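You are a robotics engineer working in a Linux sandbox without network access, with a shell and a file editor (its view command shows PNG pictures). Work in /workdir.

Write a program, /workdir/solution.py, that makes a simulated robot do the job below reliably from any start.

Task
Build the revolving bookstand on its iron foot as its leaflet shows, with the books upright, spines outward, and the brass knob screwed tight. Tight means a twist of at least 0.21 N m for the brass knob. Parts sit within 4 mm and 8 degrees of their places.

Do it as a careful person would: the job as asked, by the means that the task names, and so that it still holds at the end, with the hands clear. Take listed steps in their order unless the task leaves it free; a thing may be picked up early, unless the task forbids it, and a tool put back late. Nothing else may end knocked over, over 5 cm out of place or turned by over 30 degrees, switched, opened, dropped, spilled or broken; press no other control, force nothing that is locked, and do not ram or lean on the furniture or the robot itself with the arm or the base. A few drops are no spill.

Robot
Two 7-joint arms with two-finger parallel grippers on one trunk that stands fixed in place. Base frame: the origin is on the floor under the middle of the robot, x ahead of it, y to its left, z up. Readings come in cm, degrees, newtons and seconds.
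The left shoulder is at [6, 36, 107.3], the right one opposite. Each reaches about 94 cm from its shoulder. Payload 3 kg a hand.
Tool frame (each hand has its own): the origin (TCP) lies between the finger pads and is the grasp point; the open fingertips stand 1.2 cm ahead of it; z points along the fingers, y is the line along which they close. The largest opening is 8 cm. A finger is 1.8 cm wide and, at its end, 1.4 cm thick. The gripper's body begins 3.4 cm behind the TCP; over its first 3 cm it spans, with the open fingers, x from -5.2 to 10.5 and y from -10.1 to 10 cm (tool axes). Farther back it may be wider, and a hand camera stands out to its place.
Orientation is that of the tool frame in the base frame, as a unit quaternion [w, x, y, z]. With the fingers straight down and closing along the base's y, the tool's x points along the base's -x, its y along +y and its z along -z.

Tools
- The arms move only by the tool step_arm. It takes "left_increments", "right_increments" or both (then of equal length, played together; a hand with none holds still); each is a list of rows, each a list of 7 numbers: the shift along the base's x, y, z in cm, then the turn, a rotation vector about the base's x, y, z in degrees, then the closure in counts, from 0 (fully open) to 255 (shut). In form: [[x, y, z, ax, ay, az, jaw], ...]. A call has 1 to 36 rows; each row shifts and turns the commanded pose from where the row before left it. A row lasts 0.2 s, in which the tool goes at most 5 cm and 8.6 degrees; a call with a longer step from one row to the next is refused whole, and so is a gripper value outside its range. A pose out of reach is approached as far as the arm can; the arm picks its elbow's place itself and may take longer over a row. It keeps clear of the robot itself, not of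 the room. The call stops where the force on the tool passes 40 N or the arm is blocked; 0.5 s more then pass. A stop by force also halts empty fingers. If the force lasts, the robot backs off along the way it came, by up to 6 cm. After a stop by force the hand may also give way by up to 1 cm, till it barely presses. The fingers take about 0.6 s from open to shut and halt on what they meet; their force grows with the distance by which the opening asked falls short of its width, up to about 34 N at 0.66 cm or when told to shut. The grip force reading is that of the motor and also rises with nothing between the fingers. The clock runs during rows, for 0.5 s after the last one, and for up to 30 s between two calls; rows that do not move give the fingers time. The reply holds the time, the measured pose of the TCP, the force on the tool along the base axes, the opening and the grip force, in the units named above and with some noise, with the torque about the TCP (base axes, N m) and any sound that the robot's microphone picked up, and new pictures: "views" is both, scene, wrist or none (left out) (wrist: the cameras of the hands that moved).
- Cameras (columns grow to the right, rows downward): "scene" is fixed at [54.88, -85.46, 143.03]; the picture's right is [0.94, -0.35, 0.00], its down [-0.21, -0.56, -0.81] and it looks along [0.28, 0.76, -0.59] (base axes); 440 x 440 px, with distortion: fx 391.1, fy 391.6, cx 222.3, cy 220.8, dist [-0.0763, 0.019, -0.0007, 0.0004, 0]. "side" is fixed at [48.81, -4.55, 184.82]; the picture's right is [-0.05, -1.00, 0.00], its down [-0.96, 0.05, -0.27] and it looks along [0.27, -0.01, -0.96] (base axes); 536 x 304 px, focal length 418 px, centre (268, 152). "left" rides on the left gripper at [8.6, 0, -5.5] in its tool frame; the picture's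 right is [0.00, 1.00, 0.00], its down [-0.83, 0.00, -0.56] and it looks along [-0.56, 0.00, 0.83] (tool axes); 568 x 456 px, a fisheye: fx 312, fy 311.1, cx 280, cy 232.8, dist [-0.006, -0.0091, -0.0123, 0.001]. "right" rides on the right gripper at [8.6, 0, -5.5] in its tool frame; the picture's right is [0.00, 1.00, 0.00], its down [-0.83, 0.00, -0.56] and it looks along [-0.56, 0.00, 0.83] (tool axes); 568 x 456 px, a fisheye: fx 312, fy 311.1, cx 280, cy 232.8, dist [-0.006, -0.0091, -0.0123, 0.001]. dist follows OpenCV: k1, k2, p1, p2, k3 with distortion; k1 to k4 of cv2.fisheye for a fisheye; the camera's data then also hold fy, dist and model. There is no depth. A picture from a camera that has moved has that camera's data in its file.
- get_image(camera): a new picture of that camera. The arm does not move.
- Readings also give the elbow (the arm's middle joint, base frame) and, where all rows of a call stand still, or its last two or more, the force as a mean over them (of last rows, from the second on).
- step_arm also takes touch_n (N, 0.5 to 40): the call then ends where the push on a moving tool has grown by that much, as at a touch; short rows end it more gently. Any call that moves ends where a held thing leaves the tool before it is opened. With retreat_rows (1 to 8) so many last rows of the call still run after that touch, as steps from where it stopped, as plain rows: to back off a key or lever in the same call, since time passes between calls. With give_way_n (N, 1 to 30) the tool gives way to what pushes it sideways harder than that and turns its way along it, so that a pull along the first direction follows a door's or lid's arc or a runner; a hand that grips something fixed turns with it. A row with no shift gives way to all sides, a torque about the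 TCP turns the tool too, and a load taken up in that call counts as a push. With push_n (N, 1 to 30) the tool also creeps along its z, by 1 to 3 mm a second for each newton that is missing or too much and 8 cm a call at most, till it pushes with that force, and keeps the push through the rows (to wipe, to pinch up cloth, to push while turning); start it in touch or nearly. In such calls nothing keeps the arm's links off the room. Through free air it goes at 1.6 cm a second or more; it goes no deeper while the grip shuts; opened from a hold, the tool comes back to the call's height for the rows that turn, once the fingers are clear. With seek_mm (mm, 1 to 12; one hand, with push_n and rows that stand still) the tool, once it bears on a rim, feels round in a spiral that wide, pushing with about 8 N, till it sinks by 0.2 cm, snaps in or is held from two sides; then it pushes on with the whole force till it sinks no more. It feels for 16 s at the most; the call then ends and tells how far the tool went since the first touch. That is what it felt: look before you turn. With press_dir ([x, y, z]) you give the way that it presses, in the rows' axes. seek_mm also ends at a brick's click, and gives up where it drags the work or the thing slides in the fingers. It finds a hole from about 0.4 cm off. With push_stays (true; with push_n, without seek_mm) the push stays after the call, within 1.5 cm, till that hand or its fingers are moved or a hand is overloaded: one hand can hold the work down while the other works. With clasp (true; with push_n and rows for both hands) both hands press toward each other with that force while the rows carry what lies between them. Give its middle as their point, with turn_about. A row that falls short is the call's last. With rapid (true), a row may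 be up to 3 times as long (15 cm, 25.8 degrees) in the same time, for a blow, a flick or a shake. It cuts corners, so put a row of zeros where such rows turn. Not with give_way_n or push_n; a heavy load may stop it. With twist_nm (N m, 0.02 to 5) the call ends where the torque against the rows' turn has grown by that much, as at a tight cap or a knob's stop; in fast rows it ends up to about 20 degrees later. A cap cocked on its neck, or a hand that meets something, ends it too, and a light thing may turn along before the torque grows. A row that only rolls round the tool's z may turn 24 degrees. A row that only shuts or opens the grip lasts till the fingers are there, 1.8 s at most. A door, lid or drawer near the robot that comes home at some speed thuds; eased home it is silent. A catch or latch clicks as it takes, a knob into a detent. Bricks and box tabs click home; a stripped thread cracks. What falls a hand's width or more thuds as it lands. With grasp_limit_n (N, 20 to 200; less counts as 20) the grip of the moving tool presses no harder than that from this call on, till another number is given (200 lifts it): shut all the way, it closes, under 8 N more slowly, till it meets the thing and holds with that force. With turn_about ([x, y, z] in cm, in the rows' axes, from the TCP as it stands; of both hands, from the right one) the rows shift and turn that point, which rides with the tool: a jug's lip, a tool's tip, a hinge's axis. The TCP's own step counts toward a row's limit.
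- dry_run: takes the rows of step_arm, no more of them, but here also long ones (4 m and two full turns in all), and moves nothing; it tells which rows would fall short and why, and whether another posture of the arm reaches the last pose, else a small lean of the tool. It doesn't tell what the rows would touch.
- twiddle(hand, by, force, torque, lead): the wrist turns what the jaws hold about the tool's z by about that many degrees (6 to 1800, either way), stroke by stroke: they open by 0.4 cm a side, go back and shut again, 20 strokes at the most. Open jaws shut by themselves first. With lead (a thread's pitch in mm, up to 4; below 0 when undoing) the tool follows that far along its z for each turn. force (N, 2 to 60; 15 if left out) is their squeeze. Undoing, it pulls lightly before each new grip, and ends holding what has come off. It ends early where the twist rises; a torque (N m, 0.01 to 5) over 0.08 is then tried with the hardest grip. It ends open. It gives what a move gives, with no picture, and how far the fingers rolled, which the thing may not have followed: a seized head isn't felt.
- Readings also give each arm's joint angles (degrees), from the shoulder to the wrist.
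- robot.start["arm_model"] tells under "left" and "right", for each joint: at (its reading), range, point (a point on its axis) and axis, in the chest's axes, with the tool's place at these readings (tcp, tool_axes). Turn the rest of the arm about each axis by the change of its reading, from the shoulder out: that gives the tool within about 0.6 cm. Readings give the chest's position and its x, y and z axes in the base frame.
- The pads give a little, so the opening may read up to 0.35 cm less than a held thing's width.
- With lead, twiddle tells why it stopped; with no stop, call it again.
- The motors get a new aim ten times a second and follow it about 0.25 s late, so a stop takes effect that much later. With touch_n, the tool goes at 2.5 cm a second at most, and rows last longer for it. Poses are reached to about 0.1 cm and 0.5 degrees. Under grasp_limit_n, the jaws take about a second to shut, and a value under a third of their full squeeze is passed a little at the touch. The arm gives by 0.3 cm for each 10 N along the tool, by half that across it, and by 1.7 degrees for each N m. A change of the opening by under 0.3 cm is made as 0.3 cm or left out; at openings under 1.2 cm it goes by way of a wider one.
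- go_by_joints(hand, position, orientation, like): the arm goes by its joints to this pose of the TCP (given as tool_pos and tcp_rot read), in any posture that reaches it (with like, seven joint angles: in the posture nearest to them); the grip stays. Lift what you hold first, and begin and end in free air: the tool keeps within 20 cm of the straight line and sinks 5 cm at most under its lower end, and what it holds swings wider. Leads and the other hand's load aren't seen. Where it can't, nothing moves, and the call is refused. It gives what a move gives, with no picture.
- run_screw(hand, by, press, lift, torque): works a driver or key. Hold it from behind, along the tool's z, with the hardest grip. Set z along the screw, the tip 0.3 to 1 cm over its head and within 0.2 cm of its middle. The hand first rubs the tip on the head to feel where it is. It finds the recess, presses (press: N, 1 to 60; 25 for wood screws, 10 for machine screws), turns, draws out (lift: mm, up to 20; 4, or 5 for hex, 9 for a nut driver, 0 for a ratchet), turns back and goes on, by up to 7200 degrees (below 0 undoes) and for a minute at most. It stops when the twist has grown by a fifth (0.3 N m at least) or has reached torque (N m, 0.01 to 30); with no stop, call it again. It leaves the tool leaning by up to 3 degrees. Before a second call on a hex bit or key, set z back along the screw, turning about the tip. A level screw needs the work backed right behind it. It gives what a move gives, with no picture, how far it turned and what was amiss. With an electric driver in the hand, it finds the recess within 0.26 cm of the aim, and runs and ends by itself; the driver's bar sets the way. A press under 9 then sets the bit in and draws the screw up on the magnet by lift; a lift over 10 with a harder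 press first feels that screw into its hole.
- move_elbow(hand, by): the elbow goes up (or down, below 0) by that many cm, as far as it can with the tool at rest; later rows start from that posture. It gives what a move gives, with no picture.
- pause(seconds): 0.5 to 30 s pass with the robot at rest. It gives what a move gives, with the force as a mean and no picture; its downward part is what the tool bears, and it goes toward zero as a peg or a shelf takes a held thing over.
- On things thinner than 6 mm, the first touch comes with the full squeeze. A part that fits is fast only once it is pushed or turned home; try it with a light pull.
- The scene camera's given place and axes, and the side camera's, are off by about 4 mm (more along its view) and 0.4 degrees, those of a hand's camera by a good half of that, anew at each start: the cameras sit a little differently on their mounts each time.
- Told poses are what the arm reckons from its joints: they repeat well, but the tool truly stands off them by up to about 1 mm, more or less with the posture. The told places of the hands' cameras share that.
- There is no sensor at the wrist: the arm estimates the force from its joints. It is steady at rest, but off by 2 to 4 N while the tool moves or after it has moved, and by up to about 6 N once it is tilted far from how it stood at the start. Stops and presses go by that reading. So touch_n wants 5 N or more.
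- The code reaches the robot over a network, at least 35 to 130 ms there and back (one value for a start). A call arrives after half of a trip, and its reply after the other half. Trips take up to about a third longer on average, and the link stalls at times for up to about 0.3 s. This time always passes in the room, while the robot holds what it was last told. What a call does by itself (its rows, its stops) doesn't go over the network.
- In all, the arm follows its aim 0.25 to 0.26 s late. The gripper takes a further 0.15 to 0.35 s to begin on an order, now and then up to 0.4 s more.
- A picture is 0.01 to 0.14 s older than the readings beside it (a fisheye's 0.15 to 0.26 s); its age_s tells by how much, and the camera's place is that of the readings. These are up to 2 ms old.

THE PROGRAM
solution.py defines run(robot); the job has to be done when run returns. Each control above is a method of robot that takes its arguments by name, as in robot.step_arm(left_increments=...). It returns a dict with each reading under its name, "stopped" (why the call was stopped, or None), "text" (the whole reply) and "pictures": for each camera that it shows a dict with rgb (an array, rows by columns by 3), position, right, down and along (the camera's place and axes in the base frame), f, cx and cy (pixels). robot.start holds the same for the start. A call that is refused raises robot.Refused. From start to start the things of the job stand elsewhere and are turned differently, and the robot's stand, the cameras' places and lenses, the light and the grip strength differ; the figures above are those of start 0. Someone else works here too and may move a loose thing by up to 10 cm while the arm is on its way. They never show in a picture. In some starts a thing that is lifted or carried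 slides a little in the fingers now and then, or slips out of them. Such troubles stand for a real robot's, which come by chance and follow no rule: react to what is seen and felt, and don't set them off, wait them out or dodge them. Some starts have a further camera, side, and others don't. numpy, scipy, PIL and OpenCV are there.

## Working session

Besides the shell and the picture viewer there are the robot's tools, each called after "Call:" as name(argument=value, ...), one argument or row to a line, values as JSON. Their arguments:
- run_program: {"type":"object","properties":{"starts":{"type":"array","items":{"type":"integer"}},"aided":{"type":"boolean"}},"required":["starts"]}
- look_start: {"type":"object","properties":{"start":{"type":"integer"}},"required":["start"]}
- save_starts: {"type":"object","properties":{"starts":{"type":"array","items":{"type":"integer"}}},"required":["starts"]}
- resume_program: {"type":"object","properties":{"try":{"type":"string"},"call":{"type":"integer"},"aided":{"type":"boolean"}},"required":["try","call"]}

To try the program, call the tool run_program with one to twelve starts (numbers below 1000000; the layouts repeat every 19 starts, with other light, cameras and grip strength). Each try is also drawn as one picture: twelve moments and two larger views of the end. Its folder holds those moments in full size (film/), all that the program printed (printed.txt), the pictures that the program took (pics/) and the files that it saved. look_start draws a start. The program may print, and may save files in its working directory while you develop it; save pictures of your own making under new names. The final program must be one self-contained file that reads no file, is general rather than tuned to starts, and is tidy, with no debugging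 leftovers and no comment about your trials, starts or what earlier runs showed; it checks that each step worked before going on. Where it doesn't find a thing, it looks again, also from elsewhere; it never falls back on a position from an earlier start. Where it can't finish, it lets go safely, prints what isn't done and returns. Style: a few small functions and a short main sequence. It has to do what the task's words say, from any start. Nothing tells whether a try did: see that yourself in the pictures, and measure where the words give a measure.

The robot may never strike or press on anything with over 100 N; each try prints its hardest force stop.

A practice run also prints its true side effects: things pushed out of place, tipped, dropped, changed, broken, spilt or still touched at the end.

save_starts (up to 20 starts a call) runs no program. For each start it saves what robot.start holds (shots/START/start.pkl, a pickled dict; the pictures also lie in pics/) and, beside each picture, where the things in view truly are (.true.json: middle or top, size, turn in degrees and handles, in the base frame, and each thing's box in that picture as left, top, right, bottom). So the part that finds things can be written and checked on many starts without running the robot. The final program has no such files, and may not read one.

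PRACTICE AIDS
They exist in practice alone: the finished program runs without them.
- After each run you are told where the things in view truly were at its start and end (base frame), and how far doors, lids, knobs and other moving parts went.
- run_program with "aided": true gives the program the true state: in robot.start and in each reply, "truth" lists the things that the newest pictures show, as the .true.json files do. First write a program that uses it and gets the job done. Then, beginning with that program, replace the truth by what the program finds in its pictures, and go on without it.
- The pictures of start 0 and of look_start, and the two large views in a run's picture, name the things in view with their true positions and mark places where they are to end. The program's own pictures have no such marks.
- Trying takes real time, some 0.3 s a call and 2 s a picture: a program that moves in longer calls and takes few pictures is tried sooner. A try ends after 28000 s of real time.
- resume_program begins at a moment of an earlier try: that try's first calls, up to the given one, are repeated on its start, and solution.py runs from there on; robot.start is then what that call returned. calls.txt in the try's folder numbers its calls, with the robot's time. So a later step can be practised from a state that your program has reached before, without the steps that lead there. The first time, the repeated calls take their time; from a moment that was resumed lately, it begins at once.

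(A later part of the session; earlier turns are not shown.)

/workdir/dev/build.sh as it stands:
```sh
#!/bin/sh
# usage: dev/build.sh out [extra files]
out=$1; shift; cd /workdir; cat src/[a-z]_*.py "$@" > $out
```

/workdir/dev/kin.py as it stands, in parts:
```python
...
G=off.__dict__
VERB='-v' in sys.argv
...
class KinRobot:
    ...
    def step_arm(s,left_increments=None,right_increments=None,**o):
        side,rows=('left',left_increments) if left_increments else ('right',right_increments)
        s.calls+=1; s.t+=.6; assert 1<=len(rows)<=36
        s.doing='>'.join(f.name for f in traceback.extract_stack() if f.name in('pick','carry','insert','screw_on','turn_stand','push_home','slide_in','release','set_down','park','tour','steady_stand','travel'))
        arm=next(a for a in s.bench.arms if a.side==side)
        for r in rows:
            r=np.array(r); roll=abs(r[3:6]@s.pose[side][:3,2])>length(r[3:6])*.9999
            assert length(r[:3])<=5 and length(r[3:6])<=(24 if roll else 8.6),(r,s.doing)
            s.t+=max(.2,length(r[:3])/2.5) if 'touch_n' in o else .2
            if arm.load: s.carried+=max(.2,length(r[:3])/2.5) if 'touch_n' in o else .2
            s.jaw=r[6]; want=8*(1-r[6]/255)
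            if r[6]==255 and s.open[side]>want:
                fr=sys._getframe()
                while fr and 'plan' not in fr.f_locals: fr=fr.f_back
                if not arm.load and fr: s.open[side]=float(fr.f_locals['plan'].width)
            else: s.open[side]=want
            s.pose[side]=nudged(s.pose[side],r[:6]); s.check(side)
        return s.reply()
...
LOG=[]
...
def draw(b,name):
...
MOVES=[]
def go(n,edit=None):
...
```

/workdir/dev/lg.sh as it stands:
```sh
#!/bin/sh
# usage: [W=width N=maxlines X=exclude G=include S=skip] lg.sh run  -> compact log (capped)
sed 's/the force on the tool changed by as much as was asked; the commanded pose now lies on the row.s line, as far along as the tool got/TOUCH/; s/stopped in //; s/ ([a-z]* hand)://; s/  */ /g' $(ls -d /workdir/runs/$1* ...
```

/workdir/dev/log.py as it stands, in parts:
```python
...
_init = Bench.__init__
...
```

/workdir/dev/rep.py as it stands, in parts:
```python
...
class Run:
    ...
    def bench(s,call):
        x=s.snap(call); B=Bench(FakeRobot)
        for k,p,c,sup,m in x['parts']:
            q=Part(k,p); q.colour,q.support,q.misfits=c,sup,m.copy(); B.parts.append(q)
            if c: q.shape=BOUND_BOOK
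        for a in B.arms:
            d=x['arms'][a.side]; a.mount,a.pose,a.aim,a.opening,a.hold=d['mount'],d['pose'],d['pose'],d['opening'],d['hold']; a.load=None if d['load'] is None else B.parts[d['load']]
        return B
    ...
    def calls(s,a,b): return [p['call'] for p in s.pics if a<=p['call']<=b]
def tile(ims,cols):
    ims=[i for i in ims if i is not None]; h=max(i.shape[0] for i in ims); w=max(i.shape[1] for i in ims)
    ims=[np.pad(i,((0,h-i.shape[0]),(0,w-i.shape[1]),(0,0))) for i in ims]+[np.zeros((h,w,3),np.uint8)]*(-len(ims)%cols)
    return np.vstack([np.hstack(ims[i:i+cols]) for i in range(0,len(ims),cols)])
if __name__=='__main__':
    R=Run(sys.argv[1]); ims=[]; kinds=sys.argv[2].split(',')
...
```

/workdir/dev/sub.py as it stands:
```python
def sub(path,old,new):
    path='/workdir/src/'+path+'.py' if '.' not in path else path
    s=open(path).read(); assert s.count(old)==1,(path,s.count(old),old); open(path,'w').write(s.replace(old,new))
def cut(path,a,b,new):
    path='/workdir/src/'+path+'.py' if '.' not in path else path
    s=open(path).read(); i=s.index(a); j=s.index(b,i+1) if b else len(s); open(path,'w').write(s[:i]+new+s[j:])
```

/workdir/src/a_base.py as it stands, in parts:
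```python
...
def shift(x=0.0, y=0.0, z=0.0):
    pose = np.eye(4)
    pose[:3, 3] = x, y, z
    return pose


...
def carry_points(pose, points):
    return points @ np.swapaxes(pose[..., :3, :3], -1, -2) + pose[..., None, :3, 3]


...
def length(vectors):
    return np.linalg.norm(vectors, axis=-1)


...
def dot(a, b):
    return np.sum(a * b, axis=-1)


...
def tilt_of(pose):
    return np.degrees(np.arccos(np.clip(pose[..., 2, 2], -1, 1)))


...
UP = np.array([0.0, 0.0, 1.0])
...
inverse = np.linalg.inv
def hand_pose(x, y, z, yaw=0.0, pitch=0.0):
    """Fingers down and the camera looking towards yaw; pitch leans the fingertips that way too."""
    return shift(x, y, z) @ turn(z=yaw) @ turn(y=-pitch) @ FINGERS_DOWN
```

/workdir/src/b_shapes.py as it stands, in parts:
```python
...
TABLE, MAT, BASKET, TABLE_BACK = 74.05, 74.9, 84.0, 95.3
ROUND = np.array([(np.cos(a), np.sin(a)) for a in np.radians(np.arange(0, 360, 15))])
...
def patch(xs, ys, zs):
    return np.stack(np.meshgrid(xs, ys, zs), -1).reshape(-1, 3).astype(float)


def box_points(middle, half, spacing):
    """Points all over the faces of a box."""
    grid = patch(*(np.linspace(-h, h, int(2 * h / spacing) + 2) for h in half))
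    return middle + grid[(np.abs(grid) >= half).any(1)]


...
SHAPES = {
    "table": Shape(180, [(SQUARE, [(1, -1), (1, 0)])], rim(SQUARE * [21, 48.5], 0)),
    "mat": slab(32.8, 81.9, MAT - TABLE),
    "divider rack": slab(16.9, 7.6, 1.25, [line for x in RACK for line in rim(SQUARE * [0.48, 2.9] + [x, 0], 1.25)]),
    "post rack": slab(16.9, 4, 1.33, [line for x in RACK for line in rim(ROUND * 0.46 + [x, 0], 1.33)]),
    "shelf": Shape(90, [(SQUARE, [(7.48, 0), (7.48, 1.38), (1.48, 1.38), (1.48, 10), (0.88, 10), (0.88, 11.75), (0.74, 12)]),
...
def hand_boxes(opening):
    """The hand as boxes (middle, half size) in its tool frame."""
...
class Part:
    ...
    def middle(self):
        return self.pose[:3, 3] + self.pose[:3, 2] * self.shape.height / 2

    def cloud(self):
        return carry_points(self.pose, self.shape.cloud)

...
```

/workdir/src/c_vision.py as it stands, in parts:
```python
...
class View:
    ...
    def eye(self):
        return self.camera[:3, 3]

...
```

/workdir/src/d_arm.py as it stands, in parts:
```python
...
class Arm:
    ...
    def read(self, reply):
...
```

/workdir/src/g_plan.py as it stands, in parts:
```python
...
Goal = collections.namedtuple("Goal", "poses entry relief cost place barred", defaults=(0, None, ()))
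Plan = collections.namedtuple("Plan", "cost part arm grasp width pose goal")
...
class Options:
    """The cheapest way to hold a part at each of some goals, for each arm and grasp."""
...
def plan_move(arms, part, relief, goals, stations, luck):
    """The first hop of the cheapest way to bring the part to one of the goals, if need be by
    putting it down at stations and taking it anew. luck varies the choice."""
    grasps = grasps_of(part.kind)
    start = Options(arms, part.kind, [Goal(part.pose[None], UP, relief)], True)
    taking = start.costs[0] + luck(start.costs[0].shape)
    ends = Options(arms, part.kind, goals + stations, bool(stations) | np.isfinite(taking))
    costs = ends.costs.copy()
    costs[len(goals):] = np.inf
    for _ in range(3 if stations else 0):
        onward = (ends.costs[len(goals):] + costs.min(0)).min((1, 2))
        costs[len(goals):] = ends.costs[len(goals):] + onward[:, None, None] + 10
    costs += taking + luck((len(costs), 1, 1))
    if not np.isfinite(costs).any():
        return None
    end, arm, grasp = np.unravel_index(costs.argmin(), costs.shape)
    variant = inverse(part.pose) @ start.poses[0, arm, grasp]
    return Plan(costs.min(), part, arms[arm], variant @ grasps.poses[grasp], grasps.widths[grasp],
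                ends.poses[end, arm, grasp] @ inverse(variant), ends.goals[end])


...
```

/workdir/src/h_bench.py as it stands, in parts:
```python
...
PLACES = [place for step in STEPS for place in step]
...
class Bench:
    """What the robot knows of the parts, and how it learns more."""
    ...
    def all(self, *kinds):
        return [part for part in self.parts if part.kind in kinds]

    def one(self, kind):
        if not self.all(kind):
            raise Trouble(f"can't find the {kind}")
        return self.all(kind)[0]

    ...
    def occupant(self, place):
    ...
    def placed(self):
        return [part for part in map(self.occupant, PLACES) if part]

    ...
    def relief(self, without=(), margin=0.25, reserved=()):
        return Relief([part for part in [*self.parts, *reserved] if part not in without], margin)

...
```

View /workdir/v/a.png

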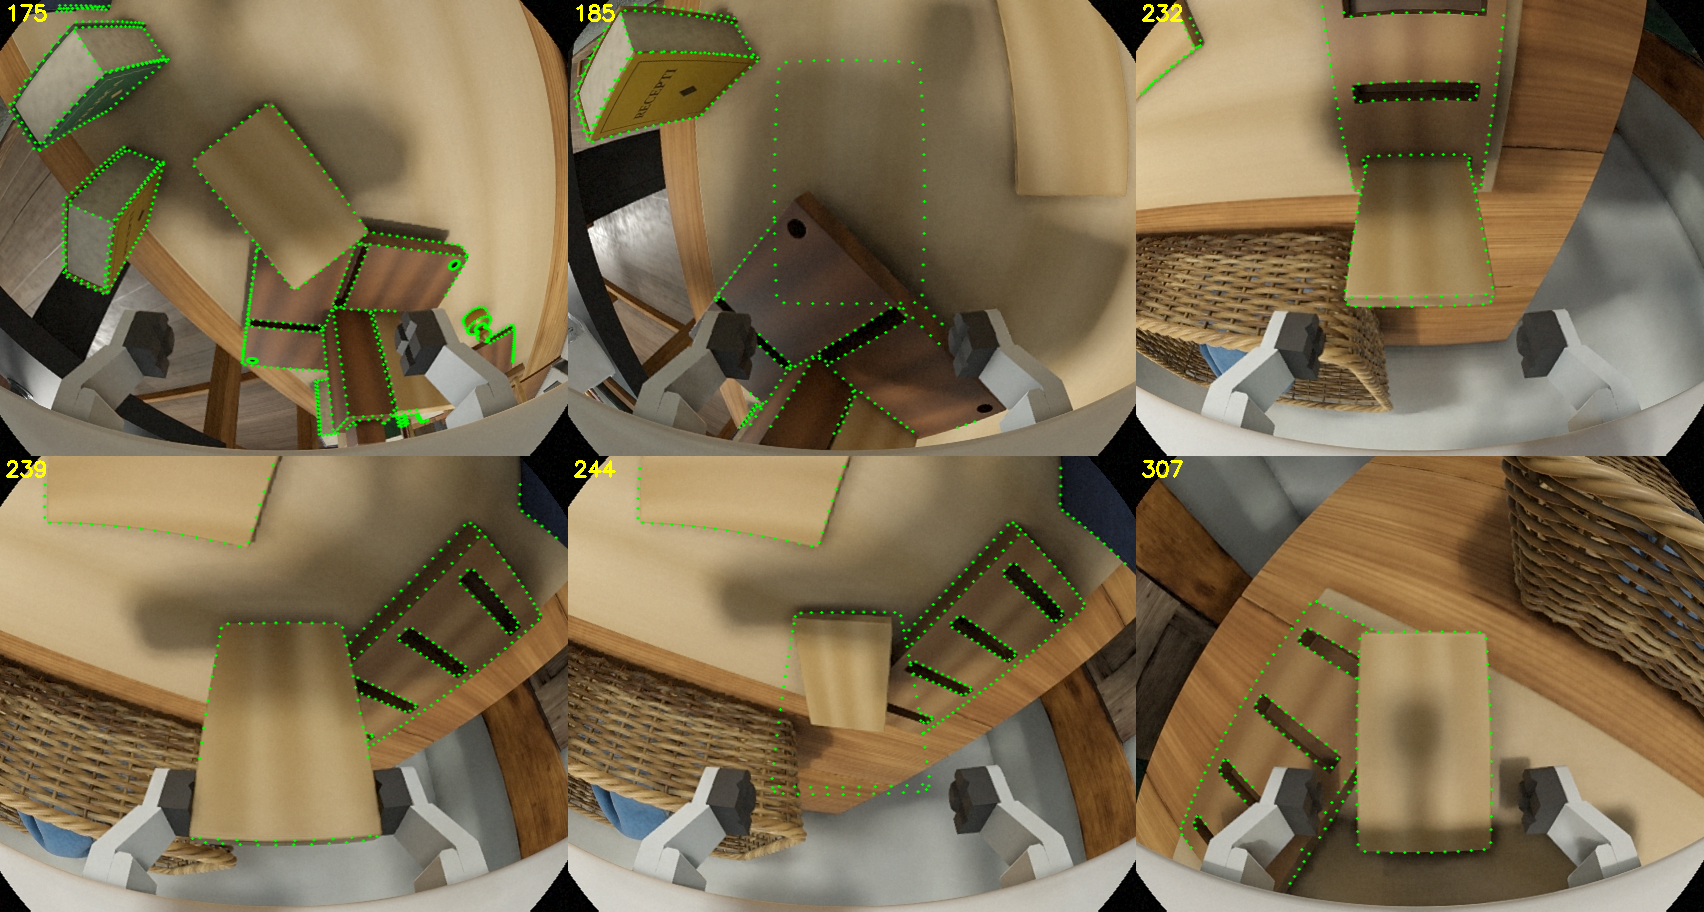

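```bash
cd /workdir && W=190 N=20 G="c2(2[89]|3[0-9]|4[0-4]) " X="zzz" sh dev/lg.sh 051_start82; cd dev; python3 -c "
from rep import *
R=Run('051_start82')
for c,t in R.truths:
    if 231<=c<=244: print(c,[(x['centre'],x.get('size'),x.get('turn',x.get('yaw'))) for x in t if 'divider' in x['name'] and x['centre'][0]>80])
print(R.truths[-1][1][0])
d=pickle.load(open(R.dir+'/state.pkl','rb'))
for j in d['joints']:
    if 233<=j[0]<=244 or j[0] in (306,308,370,372): print(j)
"; cd ..; W=230 N=80 G="c3[2-9][0-9] |c[45][0-9][0-9] " X="look_at_load|steer|pick|go_by|let_go|recognise [0-9]|!!|confirm|set_down" sh dev/lg.sh 051_start84 | tail -20
```

```text
 500 c228 recognise 16 views
 500 c228 -> recognise True placed 3; weak/tilted: divider [76.95 22.16 75.27 y12.4 t89.8] s0.61/567 T[ 0.04 -0.07 -0.01]
 500 c228 follow left divider ASIDE cost 3.2 [88.17 33.95 75.05 y88.7 t0.8] -> [82.50 26.00 74.90 y120.0 t0.0]
 500 c228 pick w5.6
 516 c232 -> confirm divider [88.39 33.96 75.05 y90.6 t0.8] s0.71/29 T[ 0.35 -0.08 -0.02]
 521 c234 -> pick True o5.59 [88.30 33.84 83.60 y0.1 t15.7]
 522 c236 -> look_at_load s0.78/32 dhold [ 0.17 -0.08 -0.06 0.33 1.59 0.19]
 527 c238 set_down 
 527 c239 -> look_at_load s0.78/32 dhold [ 0.17 -0.09 -0.07 0.39 1.83 0.22]
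 532 c244 !! set_down the divider isn't where it was expected
 532 c244 TROUBLE the divider isn't where it was expected
 532 c244 let_go 
231 [([88.0, 34.0, 79.8], [5.6, 0.8, 9.5], -90.0)]
232 [([88.0, 34.0, 79.8], [5.6, 0.8, 9.5], -90.0)]
233 [([88.0, 34.0, 79.8], [5.6, 0.8, 9.5], -90.0)]
234 [([88.0, 33.9, 79.9], [5.6, 0.8, 9.5], -90.0)]
235 [([88.0, 33.9, 81.5], [5.6, 0.8, 9.5], -90.0)]
236 [([88.0, 33.9, 81.5], [5.6, 0.8, 9.5], -90.0)]
237 [([82.3, 25.9, 82.0], [5.6, 0.8, 9.5], -61.0)]
238 [([82.3, 25.9, 80.9], [5.6, 0.8, 9.5], -61.0)]
239 [([82.3, 25.9, 80.9], [5.6, 0.8, 9.5], -61.0)]
240 [([82.3, 25.9, 80.4], [5.6, 0.8, 9.5], -61.0)]
241 [([82.3, 25.9, 79.7], [5.6, 0.8, 9.5], -61.0)]
242 [([86.3, 28.2, 77.1], [5.6, 0.8, 9.5], -61.0)]
243 [([86.8, 28.3, 76.3], [5.6, 0.8, 9.5], -57.0)]
244 [([86.8, 28.3, 76.3], [5.6, 0.8, 9.5], -57.0)]
{'name': 'iron foot', 'centre': [68.5, 1.0, 77.4], 'size': [12.4, 12.4, 5.1], 'yaw': 169.0, 'tilt': 0, 'foot_top_z': [74.9, 80.0]}
(233, 'left', [13.1, 62.9, -18.6, 61.6, 21.2, 42.7, -7.1], [88.3, 33.84, 83.6])
(234, 'left', [13.1, 62.9, -18.6, 61.6, 21.2, 42.7, -7.1], [88.3, 33.84, 83.6])
(235, 'left', [13.3, 61.1, -18.8, 62.3, 20.8, 43.7, -7.0], [88.27, 33.85, 85.27])
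(237, 'left', [33.7, 54.4, -32.5, 80.5, 22.0, 39.6, 29.8], [82.44, 25.92, 85.73])
(238, 'left', [33.3, 55.5, -32.0, 80.2, 22.2, 38.8, 29.9], [82.44, 25.92, 84.6])
(240, 'left', [33.2, 55.9, -31.8, 80.1, 22.3, 38.4, 29.9], [82.43, 25.94, 84.17])
(241, 'left', [33.0, 56.6, -31.5, 80.0, 22.4, 37.7, 30.0], [82.4, 25.91, 83.4])
(242, 'left', [33.3, 56.8, -31.8, 80.1, 22.2, 37.5, 30.3], [82.41, 25.88, 83.32])
(243, 'left', [35.4, 52.1, -33.2, 83.6, 20.9, 38.8, 30.6], [81.53, 25.45, 86.7])
(306, 'left', [28.1, 61.6, -24.3, 77.6, -60.0, 27.4, -80.0], [84.7, 26.37, 79.55])
(308, 'left', [26.1, 64.4, -23.5, 73.5, -58.7, 28.1, -81.5], [85.81, 27.19, 78.56])
(370, 'left', [36.3, 65.6, -36.0, 79.1, -43.3, 22.0, -87.2], [84.71, 26.39, 79.46])
(372, 'left', [34.4, 67.0, -35.4, 75.7, -42.8, 22.4, -88.0], [86.01, 26.8, 79.69])
 617 c328 * r 36 row 33 the held thing left the tool [81.48, -8.45, 87.75] F [-0.2, 1.7, 2.6] o 0.0
 617 c328 TROUBLE the post slipped out of the fingers
 675 c359 -> recognise False placed 7; weak/tilted: post [72.16 -24.00 74.93 y-143.7 t9.1] s0.59/156 T[-0. -0.01 -0.03]
 733 c374 -> recognise True placed 7; weak/tilted: post [72.19 -23.96 74.95 y-149.5 t9.2] s0.62/239 T[ 0.01 0.01 -0.01]; post [70.59 -6.03 75.71 y1.6 t88.8] s0.62/139 T[-0.01 -0.06 0.01]
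 783 c387 -> recognise True placed 7; weak/tilted: post [70.57 -6.01 75.69 y-1.6 t88.9] s0.64/192 T[-0.02 -0.04 -0.01]; post [72.20 -23.96 74.94 y-150.0 t9.2] s0.63/269 T[ 0.02 0.02 -0.02]
 783 c387 follow right green book ASIDE cost 5.9 [71.63 -19.80 74.88 y44.4 t0.0] -> [61.75 18.25 74.90 y-60.0 t0.0]
 825 c402 follow right yellow book ASIDE cost 2.1 [79.24 -18.94 74.87 y-0.5 t0.0] -> [78.75 -19.00 74.90 y90.0 t0.0]
 849 c417 follow right yellow book ASIDE cost 6.3 [78.69 -18.94 74.90 y90.3 t0.0] -> [74.75 -18.50 74.90 y-90.0 t0.0]
 875 c433 follow right yellow book ASIDE cost 3.1 [74.78 -18.45 74.90 y-90.2 t0.0] -> [74.75 -18.50 74.90 y90.0 t0.0]
 897 c448 follow right yellow book ASIDE cost 5.7 [74.77 -18.48 74.90 y90.3 t0.0] -> [78.75 -19.00 74.90 y90.0 t0.0]
 916 c463 follow right yellow book ASIDE cost 5.9 [78.78 -19.13 74.90 y90.4 t0.0] -> [74.75 -18.50 74.90 y0.0 t0.0]
 937 c478 follow right yellow book ASIDE cost 4.8 [74.76 -18.53 74.90 y0.2 t0.0] -> [78.75 -19.00 74.90 y90.0 t0.0]
 955 c490 * r 4 row 4 TOUCH [78.77, -17.26, 82.73] F [-1.0, 2.4, 2.6] o 2.94
 958 c493 follow right yellow book ASIDE cost 3.0 [78.73 -19.24 74.90 y91.6 t0.0] -> [78.75 -19.00 74.90 y-60.0 t0.0]
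 986 c508 follow right yellow book ASIDE cost 3.5 [78.72 -18.91 74.90 y-59.2 t0.0] -> [74.75 -18.50 74.90 y-30.0 t0.0]
1007 c520 * r 4 row 4 TOUCH [76.69, -19.61, 83.21] F [-0.3, 1.6, 2.4] o 2.92
1009 c523 follow right yellow book ASIDE cost 5.3 [74.95 -18.55 74.90 y-29.8 t0.0] -> [80.00 -19.25 74.90 y-60.0 t0.0]
1038 c539 END cpu 154 pics 159
```

```bash
cd /workdir && for d in keep/05[01]*; do grep -h -B40 "held thing left" $d/log.txt | grep -E "pick True|held thing left|follow (left|right)" | grep -B2 "held thing" | grep -v "^--" | sed 's/  */ /g; s/(.* hand): the held thing left the tool/DROP/; s/cost [-0-9.]* //; s/F \[.*//; s/-> pick True.*/picked/' | paste - - - | cut -c1-210; done; cd dev; python3 rep.py 051_start84 all 367 374 381 387 || python3 -c "
from rep import *
R=Run('051_start84'); print(R.calls(359,390))"
```

```text
 331 c173 follow left divider PLACE [74.63 23.61 75.10 y89.5 t0.0] -> [71.82 -4.60 77.29 y143.9 t0.0]	 344 c179 picked	 350 c182 * l 36 row 19 DROP [80.14, 18.22, 86.66] 
 440 c226 follow left divider PLACE [81.53 13.17 74.90 y-179.7 t0.0] -> [69.00 6.62 77.31 y-122.8 t0.0]	 457 c233 picked	 458 c234 * l 3 row 3 DROP [81.59, 13.06, 85.97] 
 293 c152 follow left divider PLACE [74.61 23.61 75.10 y90.0 t0.0] -> [71.70 -4.63 77.30 y144.0 t0.0]	 306 c158 picked	 307 c159 * l 3 row 3 DROP [74.54, 23.63, 86.24] 
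 949 c533 follow right yellow book ASIDE [61.15 -47.37 74.72 y-88.6 t1.3] -> [67.00 17.50 74.90 y-120.0 t0.0]	 969 c540 picked	 984 c544 * r 28 row 25 DROP [66.5, 13.97, 83.75] 
 877 c482 follow left green book PLACE [66.49 22.94 74.90 y59.9 t0.0] -> [74.62 5.40 78.32 y57.5 t0.0]	 888 c488 picked	 892 c491 * l 13 row 9 DROP [77.67, 12.95, 84.13] 
 286 c142 follow left divider PLACE [78.29 28.32 75.10 y89.4 t0.0] -> [64.71 -1.89 77.29 y-29.7 t0.0]	 297 c148 picked	 301 c151 * l 34 row 10 DROP [76.29, 19.67, 86.61] 
 249 c127 follow left divider PLACE [75.25 34.03 75.10 y88.9 t0.0] -> [64.29 2.84 77.29 y-39.1 t0.0]	 266 c134 picked	 273 c137 * l 33 row 21 DROP [67.31, 13.78, 88.61] 
 454 c268 follow right post PLACE [86.38 -42.06 75.40 y88.5 t0.0] -> [77.04 0.15 77.38 y27.2 t0.1]	 467 c274 picked	 471 c277 * r 36 row 9 DROP [81.92, -36.47, 86.57] 
 174 c85 follow left divider PLACE [85.50 29.94 75.10 y91.1 t0.0] -> [66.86 -4.34 77.30 y55.6 t0.0]	 192 c92 picked	 196 c95 * l 26 row 11 DROP [79.57, 11.28, 86.6] 
 389 c219 follow right post PLACE [82.57 -41.61 75.40 y80.5 t0.0] -> [66.80 9.05 77.37 y-154.5 t0.0]	 412 c227 picked	 417 c230 * r 36 row 15 DROP [70.09, -20.17, 92.5] 
 598 c319 follow right post PLACE [73.98 -41.77 75.40 y98.0 t0.0] -> [77.75 1.67 77.36 y-4.1 t0.0]	 608 c325 picked	 617 c328 * r 36 row 33 DROP [81.48, -8.45, 87.75] 
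[362, 365, 368, 374, 378, 381, 384, 387]Traceback (most recent call last):
  File "/workdir/dev/rep.py", line 29, in <module>
    B=R.bench(c); v=R.view(c,B); parts=[q for q in B.parts if q.kind in kinds or ('load' in kinds and q is v.arm.load) or ('all' in kinds and q.kind not in('table','mat'))]
                    ~~~~~~^^^^^
  File "/workdir/dev/rep.py", line 16, in view
    p=next(p for p in s.pics if p['call']==call); a=next(a for a in B.arms if a.side==p['side']); a.pose,a.opening=p['hand']
StopIteration
```

```bash
cd /workdir && which gcc cc g++ clang tcc rustc; python3 -m pip list 2>/dev/null | head -30; cd dev; python3 rep.py 051_start84 all 365 374 381 387
```

```text
which: no gcc in (/usr/local/sbin:/usr/local/bin:/usr/sbin:/usr/bin:/sbin:/bin)
which: no cc in (/usr/local/sbin:/usr/local/bin:/usr/sbin:/usr/bin:/sbin:/bin)
which: no g++ in (/usr/local/sbin:/usr/local/bin:/usr/sbin:/usr/bin:/sbin:/bin)
which: no clang in (/usr/local/sbin:/usr/local/bin:/usr/sbin:/usr/bin:/sbin:/bin)
which: no tcc in (/usr/local/sbin:/usr/local/bin:/usr/sbin:/usr/bin:/sbin:/bin)
which: no rustc in (/usr/local/sbin:/usr/local/bin:/usr/sbin:/usr/bin:/sbin:/bin)
```

View /workdir/v/a.png

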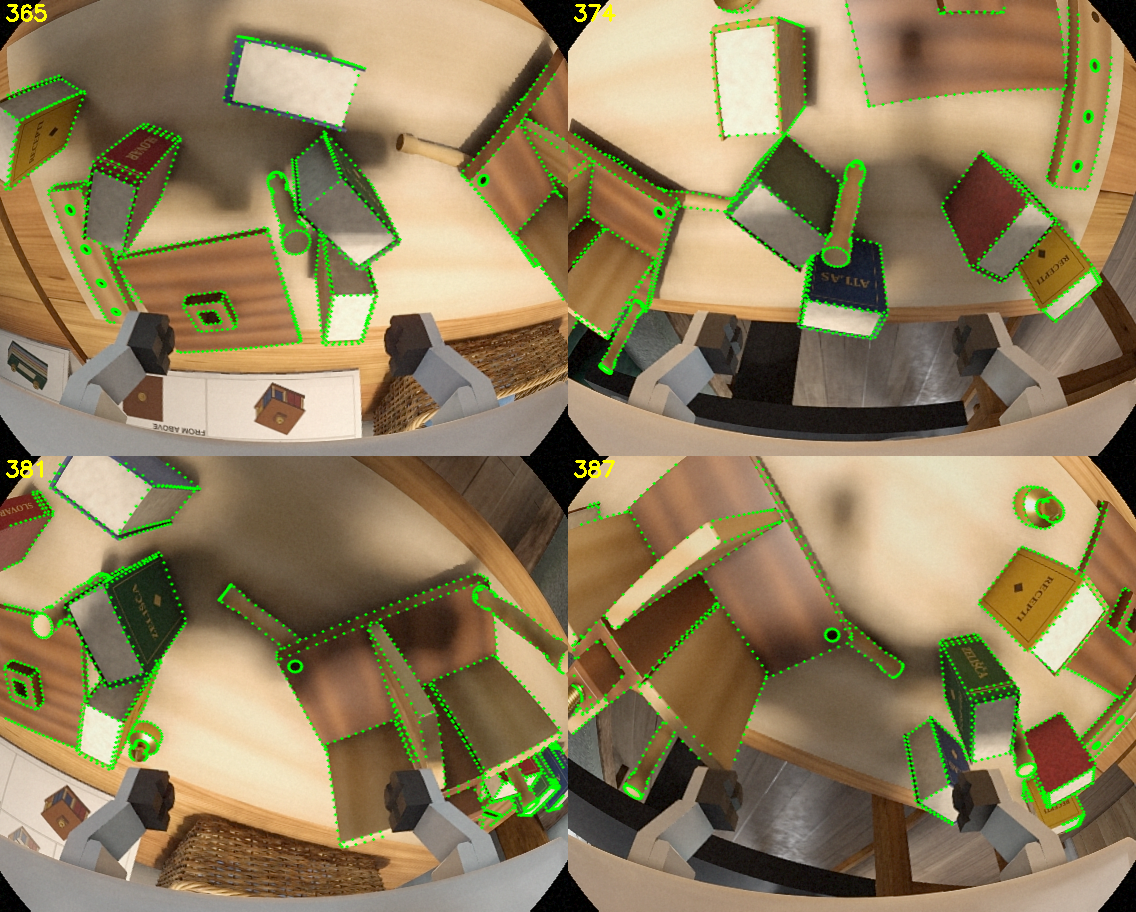

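```bash
cd /workdir
PYTHONPATH=$PYTHONPATH:dev python3 - <<'E'
from sub import *
sub('src/g_plan.py','''    variant = inverse(part.pose) @ start.poses[0, arm, grasp]
    return Plan(costs.min(), part, arms[arm], variant @ grasps.poses[grasp], grasps.widths[grasp],
                ends.poses[end, arm, grasp] @ inverse(variant), ends.goals[end])
''','''    part.pose = start.poses[0, arm, grasp]
    return Plan(costs.min(), part, arms[arm], grasps.poses[grasp], grasps.widths[grasp], ends.poses[end, arm, grasp], ends.goals[end])
''')
E
cat > dev/phys.py <<'E'
"""tiny rigid body sim for one part among static ones"""
from off import *
def prims(q):
    """(pose, half, round)"""
    k=q.kind
    if k=='table': return [(q.pose@shift(z=-2),np.array([21,48.5,2.]),0),(shift(106,0,79),np.array([10,60,5.]),0)]
    if k=='foot': return [(q.pose@shift(z=h/2),np.array([r,r,h/2]),1) for r,h in((6.18,.5),(5.6,.95),(5.05,1.4),(4.53,2),(.58,5))]
    if k=='post': return [(q.pose@shift(z=5.15),np.array([.62,.62,4.25]),1),(q.pose@shift(z=.6),np.array([.39,.39,.6]),1)]
    if k=='knob': return [(q.pose@shift(z=.7),np.array([1.49,1.49,.7]),1),(q.pose@shift(z=2.2),np.array([.75,.75,1.1]),1)]
    return [(q.pose@shift(*m),h,0) for m,h in q.shape.cores]
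def contacts(P,pose,half,rnd):
    L=(P-pose[:3,3])@pose[:3,:3]
    if rnd:
        r=np.hypot(L[:,0],L[:,1]); d=np.c_[half[0]-r,half[2]-np.abs(L[:,2])]; i=np.nonzero(d.min(1)>0)[0]
        if not len(i): return None
        side=d[i,0]<d[i,1]; n=np.where(side[:,None],L[i]*[1,1,0]/np.maximum(r[i],1e-6)[:,None],np.sign(L[i,2:])*UP)
    else:
        d=half-np.abs(L); i=np.nonzero(d.min(1)>0)[0]
        if not len(i): return None
        a=d[i].argmin(1); n=np.eye(3)[a]*np.sign(L[i])
    return P[i],n@pose[:3,:3].T,d[i].min(1)
def edgepts(q):
    sh=SHAPES[q.kind]
    if q.kind in('post','knob'):
        prof=[(.39,0),(.64,.9),(.64,9.4)] if q.kind=='post' else [(1.49,0),(1.49,1.4),(.85,2.74),(.16,3.56)]
        return np.vstack([np.c_[r*ROUND,np.full(24,z)] for r,z in prof])
    if q.kind=='foot': return sh.points
    return np.vstack([sh.points[::1]]+[m+patch(*zip(-h,h)) for m,h in sh.cores])
def cross(a,b): return a[...,[1,2,0]]*b[...,[2,0,1]]-a[...,[2,0,1]]*b[...,[1,2,0]]
def settle(part,others,v=(0,0,0),w=(0,0,0),mover=None,T=2.,mu=.6,roll=.02):
    sh=SHAPES[part.kind]; c=sh.inner.mean(0); X=sh.inner-c; I=np.diag(np.eye(3)*(X**2).sum(1).mean()-X.T@X/len(X))*1.2+.08
    E=edgepts(part)-c; own=[(shift(*-c)@inverse(part.pose)@p,h,r) for p,h,r in prims(part)]
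    S=[p for q in others for p in prims(q)]; SP=np.vstack([carry_points(q.pose,edgepts(q)) for q in others if q.kind!='table'])
    SI=np.array([inverse(p[0]) for p in S]); SH=np.array([p[1] for p in S])
    R=part.pose[:3,:3].copy(); x=part.pose[:3,3]+R@c; v=np.array(v,float); w=np.array(w,float); dt=5e-4; K=2.5e5; quiet=0; rad=length(E).max()
    for it in range(int(T/dt)):
        P=E@R.T+x
        if it%8==0:
            near=[S[i] for i in np.nonzero((np.abs(carry_points(SI,P))-SH[:,None]).max(2).min(1)<.9)[0]]
            Q=SP[length(SP-x)<rad+1]; Ql=(Q-x)@R; Q=Q[((Ql>E.min(0)-.9)&(Ql<E.max(0)+.9)).all(1)]
        C=[k for k in (contacts(P,*s) for s in near) if k]; U=[np.zeros((len(k[2]),3)) for k in C]
        M=mover(it*dt) if mover else None
        for pts,u in [(Q,np.zeros(3))]+([M] if M else []):
            if len(pts):
                for p,h,r in own:
                    B=np.eye(4); B[:3,:3]=R; B[:3,3]=x; k=contacts(pts,B@p,h,r)
                    if k: C.append((k[0],-k[1],k[2])); U.append(np.tile(u,(len(k[2]),1)))
        F=np.array([0,0,-981.]); Tq=np.zeros(3)
        if C:
            p,n,d=map(np.concatenate,zip(*C)); r=p-x; u=v+cross(w[None],r)-np.concatenate(U); un=dot(u,n); share=d/d.sum()
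            fn=np.maximum(K*d-220*un,0)*share; ut=u-un[:,None]*n; f=fn[:,None]*n-ut*np.minimum(mu*fn/np.maximum(length(ut),1e-6),400*share)[:,None]
            F+=f.sum(0); Tq=cross(r,f).sum(0)-roll*fn.sum()*w/max(length(w),.3)
        v+=F*dt; wl=w@R; wl+=dt*(Tq@R-cross(wl,I*wl))/I; w=R@wl; x+=v*dt
        a=w*dt; A=np.array([[0,-a[2],a[1]],[a[2],0,-a[0]],[-a[1],a[0],0]]); R=(np.eye(3)+A+A@A/2)@R
        quiet=quiet+1 if length(v)<.5 and length(w)<.12 and not M else 0
        if quiet>120 or x[2]<70: break
    B=np.eye(4); B[:3,:3]=Rotation.from_matrix(R).as_matrix(); B[:3,3]=x
    return B@shift(*-c)
E
cat > dev/drop.py <<'E'
"""python3 drop.py layouts... : sample drops along the planned carries -> drops/N.pkl"""
import kin,phys
from kin import *
rng=np.random.default_rng(int(sys.argv[1])); os.makedirs('drops',exist_ok=True)
for n in map(int,sys.argv[1:]):
    SAMPLES=[]; last={}
    def check(s,side):
        arm=next(a for a in s.bench.arms if a.side==side); p=s.pose[side]; v=(p[:3,3]-last.get(side,p)[:3,3])/.2; last[side]=p
        if arm.load and s.jaw==255 and not ('screw_on' in s.doing and 'carry' not in s.doing):
            SAMPLES.append((1 if 'carry' in s.doing else .12,[(q.kind,q.pose,q.colour,q.misfits) for q in s.bench.parts],s.bench.parts.index(arm.load),p@arm.hold,v,s.doing))
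    KinRobot.check=check
    go(n); W=np.array([x[0] for x in SAMPLES]); out=[]; t0=time.time()
    for i in rng.choice(len(W),24,False,W/W.sum()):
        _,ps,k,pose,v,doing=SAMPLES[i]; parts=[Part(a,b) for a,b,c,m in ps]; parts[k].pose=pose
        end=phys.settle(parts[k],parts[:k]+parts[k+1:],v+rng.normal(0,1,3),rng.normal(0,.4,3))
        ps=list(ps); ps[k]=(ps[k][0],end,*ps[k][2:]); out.append(dict(parts=ps,k=k,held=pose,doing=doing,n=n))
    pickle.dump(out,open(f'drops/{n}.pkl','wb'))
    print('  %.0fs'%(time.time()-t0),' '.join('%s%.0f/%.0f'%(o['parts'][o['k']][0][:2],tilt_of(o['parts'][o['k']][1]),length((o['parts'][o['k']][1]-o['held'])[:2,3])) for o in out),flush=True)
E
cd dev && OMP_NUM_THREADS=1 timeout 500 python3 drop.py 38 2>&1 | tail -8 | cut -c1-400
```

```text
Done.
38 cpu 23 sim 1088 carried 248 calls 431 pics 171 site [69. -3.] -30 aside Lboo0 Rboo0 Rfoo0 Ldiv4 Rboo10
  7s po90/1 di0/0 bo97/2 bo0/1 to0/1 bo0/0 bo0/0 po100/1 po91/6 po94/2 sh2/0 fo0/0 bo90/2 bo0/0 po0/0 po0/0 po90/2 po0/0 di90/4 bo0/0 po90/3 bo0/0 bo0/1 di90/5
```

```bash
cd /workdir/dev && sed -i 's/choice(len(W),24/choice(len(W),40/' drop.py && export OMP_NUM_THREADS=1 && (python3 drop.py 38 39 40 41 42 43 44 45 46 47 > /tmp/d1.txt 2>&1 & python3 drop.py 48 49 50 51 52 53 54 55 56 > /tmp/d2.txt 2>&1; wait); grep -c Done /tmp/d1.txt /tmp/d2.txt
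cat > rec.py <<'E'
"""python3 rec.py [-v] tag (all|half0|half1|fails:tag|n:i ...) [kind=..] : recovery from sampled drops"""
import kin,phys,io
from kin import *
A=[a for a in sys.argv[1:] if a[0]!='-']; tag=A[0]; kinds=[a[5:] for a in A if a.startswith('kind=')]
D={(n,i):o for n in range(38,57) for i,o in enumerate(pickle.load(open(f'drops/{n}.pkl','rb')))}
if os.path.exists('drops/real.pkl'): D.update({(0,i):o for i,o in enumerate(pickle.load(open('drops/real.pkl','rb')))})
keys=list(D)
for a in A[1:]:
    if a.startswith('fails:'): F={k for f in glob.glob(f'drops/res_{a[6:]}*.pkl') for k,r in pickle.load(open(f,'rb')).items() if r['out']!='ok' or r['hits']}; keys=[k for k in keys if k in F]
    elif a.startswith('half'): keys=keys[int(a[4])::2]
named=[tuple(map(int,a.split(':'))) for a in A[1:] if a[0].isdigit()]
keys=[k for k in named or keys if not kinds or D[k]['parts'][D[k]['k']][0] in kinds]
def state(b,q):
    t=tilt_of(q.pose); z=q.cloud()[:,2].min()
    s='up' if t<4 else 'flat' if (abs(t-90)<4 and (q.shape.period==0 or np.abs(q.pose[2,:2]).max()>.997)) else 'lean'
    near=b.occupant(PLACES[0]) and np.abs(carry_points(inverse(b.one('shelf').pose),q.cloud())[:,:2]).max(1).min()<12
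    return ('off' if z<73 else s+('-high' if z>MAT+1.5 else ''))+('-near' if near else '')
_check=KinRobot.check; _travel=Bench.travel; _kfollow=G['follow']; RES={}
class Finished(Exception): pass
def travel(self,arm,end,alone=True):
    if self.robot.watch: return _travel(self,arm,end,alone)
    arm.aim=arm.pose=self.robot.pose[arm.side]=end
    if arm.load: arm.load.pose=end@arm.hold
def home(b):
    for a in b.arms: a.aim=a.pose=b.robot.pose[a.side]=hand_pose(48,48*a.sign,105)
def follow(b,plan):
    b.robot.watch=plan.part is b.fallen; home(b)
    try: _kfollow(b,plan)
    finally:
        if plan.part is b.fallen: LOG[-1]='*'+LOG[-1]
        elif plan.goal.place: LOG[-1]='.'
        b.robot.watch=False; home(b)
    if plan.part is b.fallen and plan.goal.place: raise Finished
if 'shove' in G:
    _shove=G['shove']
    def shove(b,plan):
        b.robot.watch=True; home(b); q=plan.part; before=q.pose; b.robot.pushing=q
        _shove(b,plan); b.robot.pushing=None
        h0,h1=plan.stroke; d=(h1-h0)[:3,3]; T=length(d)/12; P=carry_points(h0,np.vstack([box_points(*x,.25) for x in hand_boxes(0.6)[4:]]))
        q.pose=before; q.pose=phys.settle(q,[p for p in b.parts if p is not q],mover=lambda t:(P+d*t/T,d/T) if t<T else None,T=T+1,roll=.06)
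        LOG.append('%s%s:shove%.0f/%.0f'%('*'*(q is b.fallen),q.kind[:3],length(d),length((q.pose-before)[:3,3]))); MOVES.append((h0[:3,3],h1[:3,3])); b.robot.watch=False; home(b)
        if q not in b.parts: b.parts.append(q)
    G['shove']=shove
G['follow']=follow; Bench.travel=travel
KinRobot.check=lambda s,side: s.watch and _check(s,side)
def survey(self): self.surveyed=True
Bench.survey=survey
for key in keys:
    o=D[key]; R=KinRobot(o['n']); R.watch=False; LOG.clear(); MOVES.clear(); t0=time.time(); S={}
    def init(self,robot):
        kin._init(self,robot); robot.bench=self; home(self)
        for kind,pose,colour,mis in o['parts']:
            p=Part(kind,pose); p.colour,p.misfits,p.support=colour,mis,.7; self.parts.append(p)
        self.fallen=self.parts[o['k']]; S['state']=state(self,self.fallen)
        if named: draw(self,'%d_%d'%key)
        if 'off' in S['state']: raise SystemError('off')
        if self.fallen in self.placed(): raise Finished
    Bench.__init__=init; buf=io.StringIO()
    try:
        with contextlib.redirect_stdout(sys.stdout if VERB else buf): G['run'](R)
        out='ok' if 'Done.' in buf.getvalue() else 'FAIL '+buf.getvalue().split('\n')[0][:40]
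    except Finished: out='ok'
    except SystemError as e: out='FAIL %s'%e
    RES[key]=r=dict(kind=R.bench.fallen.kind,state=S['state'],out=out,log=' '.join(LOG).replace('. ','.'),hits=[(k[0].split('>')[0],*k[2:],v) for k,v in R.hits.items()],cpu=time.time()-t0)
    if named: print('%d:%d'%key,r)
    else: pickle.dump(RES,open(f'drops/res_{tag}.pkl','wb'))
E
cat > recs.py <<'E'
"""python3 recs.py tag [-l] : statistics"""
import sys,glob,pickle,collections
R={}
for f in glob.glob(f'/workdir/dev/drops/res_{sys.argv[1]}*.pkl'): R.update(pickle.load(open(f,'rb')))
C=collections.defaultdict(list)
for k,r in R.items(): C[r['kind'],r['state']].append((k,r))
print(len(R),'fails',sum(r['out']!='ok' for r in R.values()),'hits',sum(bool(r['hits']) for r in R.values()),'cpu %.0f'%sum(r['cpu'] for r in R.values()))
for c,L in sorted(C.items()):
    F=['%d:%d'%k for k,r in sorted(L) if r['out']!='ok']; H=['%d:%d'%k for k,r in sorted(L) if r['hits']]
    if F or H or '-a' in sys.argv: print(*c,len(L),'hops %.1f'%(sum(r['log'].count('*') for k,r in L)/len(L)),'F',len(F),*F[:6],'H',len(H),*H[:4])
if '-h' in sys.argv: print(collections.Counter(h[:-1] for r in R.values() for h in r['hits']).most_common(25))
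E
OMP_NUM_THREADS=1 timeout 300 python3 rec.py x 38:0 38:1 38:2 38:3 38:4 38:7 | cut -c1-250
```

```text
/tmp/d1.txt:10
/tmp/d2.txt:9
38:0 {'kind': 'post', 'state': 'flat-near', 'out': 'FAIL no way to take the post to its place', 'log': 'Rboo:aside Rboo:aside', 'hits': [], 'cpu': 8.374809741973877}
38:1 {'kind': 'divider', 'state': 'up-high-near', 'out': 'ok', 'log': '*Rdiv:ok', 'hits': [], 'cpu': 1.2929270267486572}
38:2 {'kind': 'book', 'state': 'lean-high-near', 'out': 'ok', 'log': '*Rboo:aside(15) *Rboo:aside(60) *Rboo:ok', 'hits': [], 'cpu': 8.219139575958252}
38:3 {'kind': 'book', 'state': 'flat-near', 'out': 'FAIL no way to take the blue book to its plac', 'log': 'Lboo:aside Lboo:aside', 'hits': [], 'cpu': 20.37890076637268}
38:4 {'kind': 'top', 'state': 'lean-near', 'out': 'ok', 'log': '*Rtop:ok', 'hits': [], 'cpu': 1.7096035480499268}
38:7 {'kind': 'post', 'state': 'up', 'out': 'ok', 'log': '*Rpos:ok', 'hits': [], 'cpu': 1.137599229812622}
```

```bash
cd /workdir/dev && PYTHONPATH=$PYTHONPATH:. python3 - <<'E'
from sub import *
import os
s=open('rec.py').read()
s=s.replace("def survey(self): self.surveyed=True","def survey(self):\n    self.surveyed=True\n    if buf.getvalue().count('\\n')>0: raise SystemError(buf.getvalue()[:30])")
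s=s.replace("        if self.fallen in self.placed(): raise Finished","        if self.fallen in self.placed() or S['state']=='up': raise Finished")
open('rec.py','w').write(s)
E
export OMP_NUM_THREADS=1; (timeout 570 python3 rec.py a0 half0 & timeout 570 python3 rec.py a1 half1; wait) 2>&1 | tail -5; python3 recs.py a -a -h | cut -c1-900
```

```text
442 fails 130 hits 17 cpu 1134
book flat 13 hops 2.0 F 2 44:14 44:23 H 4 43:12 46:8 46:21 47:35
book flat-near 24 hops 0.9 F 15 38:3 38:12 39:35 40:22 41:0 41:4 H 2 40:3 43:19
book lean 1 hops 2.0 F 0 H 0
book lean-high-near 1 hops 3.0 F 0 H 0
book lean-near 6 hops 0.3 F 4 39:10 40:35 43:14 47:17 H 0
book off 17 hops 0.0 F 17 39:33 39:38 40:18 41:20 41:21 41:27 H 0
book off-near 2 hops 0.0 F 2 46:18 49:24 H 0
book up 74 hops 0.0 F 0 H 0
book up-high-near 5 hops 0.0 F 1 44:3 H 0
book up-near 45 hops 1.2 F 1 41:24 H 0
divider flat 15 hops 0.9 F 8 39:1 40:23 41:25 42:24 42:27 45:5 H 1 39:25
divider flat-high-near 6 hops 0.7 F 4 38:29 41:5 44:22 45:10 H 0
divider flat-near 11 hops 0.8 F 7 41:33 43:8 43:31 43:39 45:4 46:32 H 0
divider lean 5 hops 1.4 F 2 40:4 45:27 H 2 46:29 48:13
divider lean-high-near 1 hops 2.0 F 0 H 0
divider lean-near 10 hops 0.6 F 7 38:23 38:31 39:12 39:30 45:3 46:26 H 0
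divider up 34 hops 0.0 F 0 H 0
divider up-high-near 18 hops 1.0 F 0 H 1 43:22
divider up-near 1 hops 1.0 F 0 H 0
foot up 9 hops 0.0 F 0 H 0
knob lean 1 hops 1.0 F 0 H 0
knob lean-high-near 2 hops 3.0 F 0 H 2 40:8 42:15
knob off 1 hops 0.0 F 1 43:5 H 0
knob up 15 hops 0.0 F 0 H 0
knob up-high-near 4 hops 1.0 F 0 H 0
knob up-near 5 hops 0.8 F 3 46:2 47:25 49:8 H 0
post flat 22 hops 0.3 F 17 39:27 40:9 40:21 41:10 41:14 41:19 H 3 38:38 40:11 45:6
post flat-near 23 hops 0.1 F 21 38:0 38:8 38:9 38:16 38:20 39:26 H 0
post lean 3 hops 1.0 F 2 43:33 47:22 H 1 43:33
post lean-high-near 4 hops 0.5 F 3 39:17 45:38 46:13 H 1 46:13
post lean-near 5 hops 0.0 F 5 40:16 41:3 42:4 43:17 45:34 H 0
post off 4 hops 0.0 F 4 42:6 42:17 43:36 48:2 H 0
post off-near 2 hops 0.0 F 2 39:3 46:22 H 0
post up 10 hops 0.0 F 0 H 0
post up-high-near 4 hops 1.0 F 0 H 0
shelf lean 10 hops 1.0 F 0 H 0
shelf up 9 hops 0.0 F 0 H 0
shelf up-high 2 hops 1.0 F 0 H 0
top lean-high-near 1 hops 1.0 F 0 H 0
top lean-near 5 hops 0.8 F 1 39:4 H 0
top off 1 hops 0.0 F 1 41:37 H 0
top up 6 hops 0.0 F 0 H 0
top up-high-near 3 hops 0.7 F 0 H 0
top up-near 2 hops 1.0 F 0 H 0
[(('carry', 'unreachable', 'roll'), 7), (('set_down', 'hand', 'mat'), 7), (('pick', 'unreachable', 'roll'), 4), (('pick', 'hand', 'post'), 2), (('set_down', 'hand', 'divider rack'), 2), (('set_down', 'hand', 'book'), 1), (('pick', 'hand', 'divider'), 1), (('carry', 'load', 'divider', 'shelf'), 1)]
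```

```bash
cd /workdir/dev && cat > dv.py <<'E'
"""python3 dv.py n:i ... : draws drop samples -> v/a.png, counts grasps"""
import kin
from kin import *
from rep import tile
def load(key):
    n,i=map(int,key.split(':')); o=pickle.load(open(f'drops/{n or "real"}.pkl','rb'))[i]; b=Bench(KinRobot(o['n']))
    for kind,pose,colour,mis in o['parts']:
        p=Part(kind,pose); p.colour,p.misfits,p.support=colour,mis,.7; b.parts.append(p)
    return b,b.parts[o['k']],o
def picture(b,q,text,held=None,S=7):
    c=q.middle(); im=np.full((40*S,40*S,3),255,np.uint8); px=lambda P:np.int32(np.c_[(c[1]+20-P[:,1])*S,(c[0]+20-P[:,0])*S])
    for p in sorted(b.parts,key=lambda p:p.middle()[2] if p.kind!='shelf' else p.pose[2,3]+.5):
        P=p.cloud(); h=cv2.convexHull(px(P))
        if p is q:
            o=P[:,2].argsort()
            for u,z in zip(px(P[o]),P[o,2]): cv2.circle(im,tuple(u.tolist()),1,(0,int(np.clip((z-75)*28,0,255)),255),-1)
        elif p.kind!='table':
            if p.kind!='mat': ov=im.copy(); cv2.fillConvexPoly(ov,h,(int(240-(P[:,2].max()-75)*12 if p.kind!='shelf' else 200),)*3); im=cv2.addWeighted(ov,.7,im,.3,0)
            cv2.polylines(im,[h],True,(0,0,0))
    for a in b.arms: cv2.circle(im,tuple(px(a.shoulder[None])[0].tolist()),int(79*S),(255,170,170))
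    if held is not None: cv2.circle(im,tuple(px(held[None,:3,3])[0].tolist()),3,(255,0,255),-1)
    cv2.putText(im,text,(3,14),0,.45,(200,0,0),1); im[-1]=im[:,-1]=0; return im
if __name__=='__main__':
    ims=[]
    for key in sys.argv[1:]:
        b,q,o=load(key); O=Options(b.arms,q.kind,[Goal(q.pose[None],UP,b.relief([q]))],True)
        ims.append(picture(b,q,'%s g%d (%.0f,%.0f,%.0f)'%(key,np.isfinite(O.costs).sum(),*q.middle()),o['held']))
    cv2.imwrite('/workdir/v/a.png',tile(ims,5))
E
python3 dv.py 39:27 40:9 40:21 41:10 41:14 39:1 40:23 41:25 42:24 42:27 44:14 44:23 39:33 39:38 40:18 42:6 42:17 43:36 46:2 47:25
```

```text
(no output)
```

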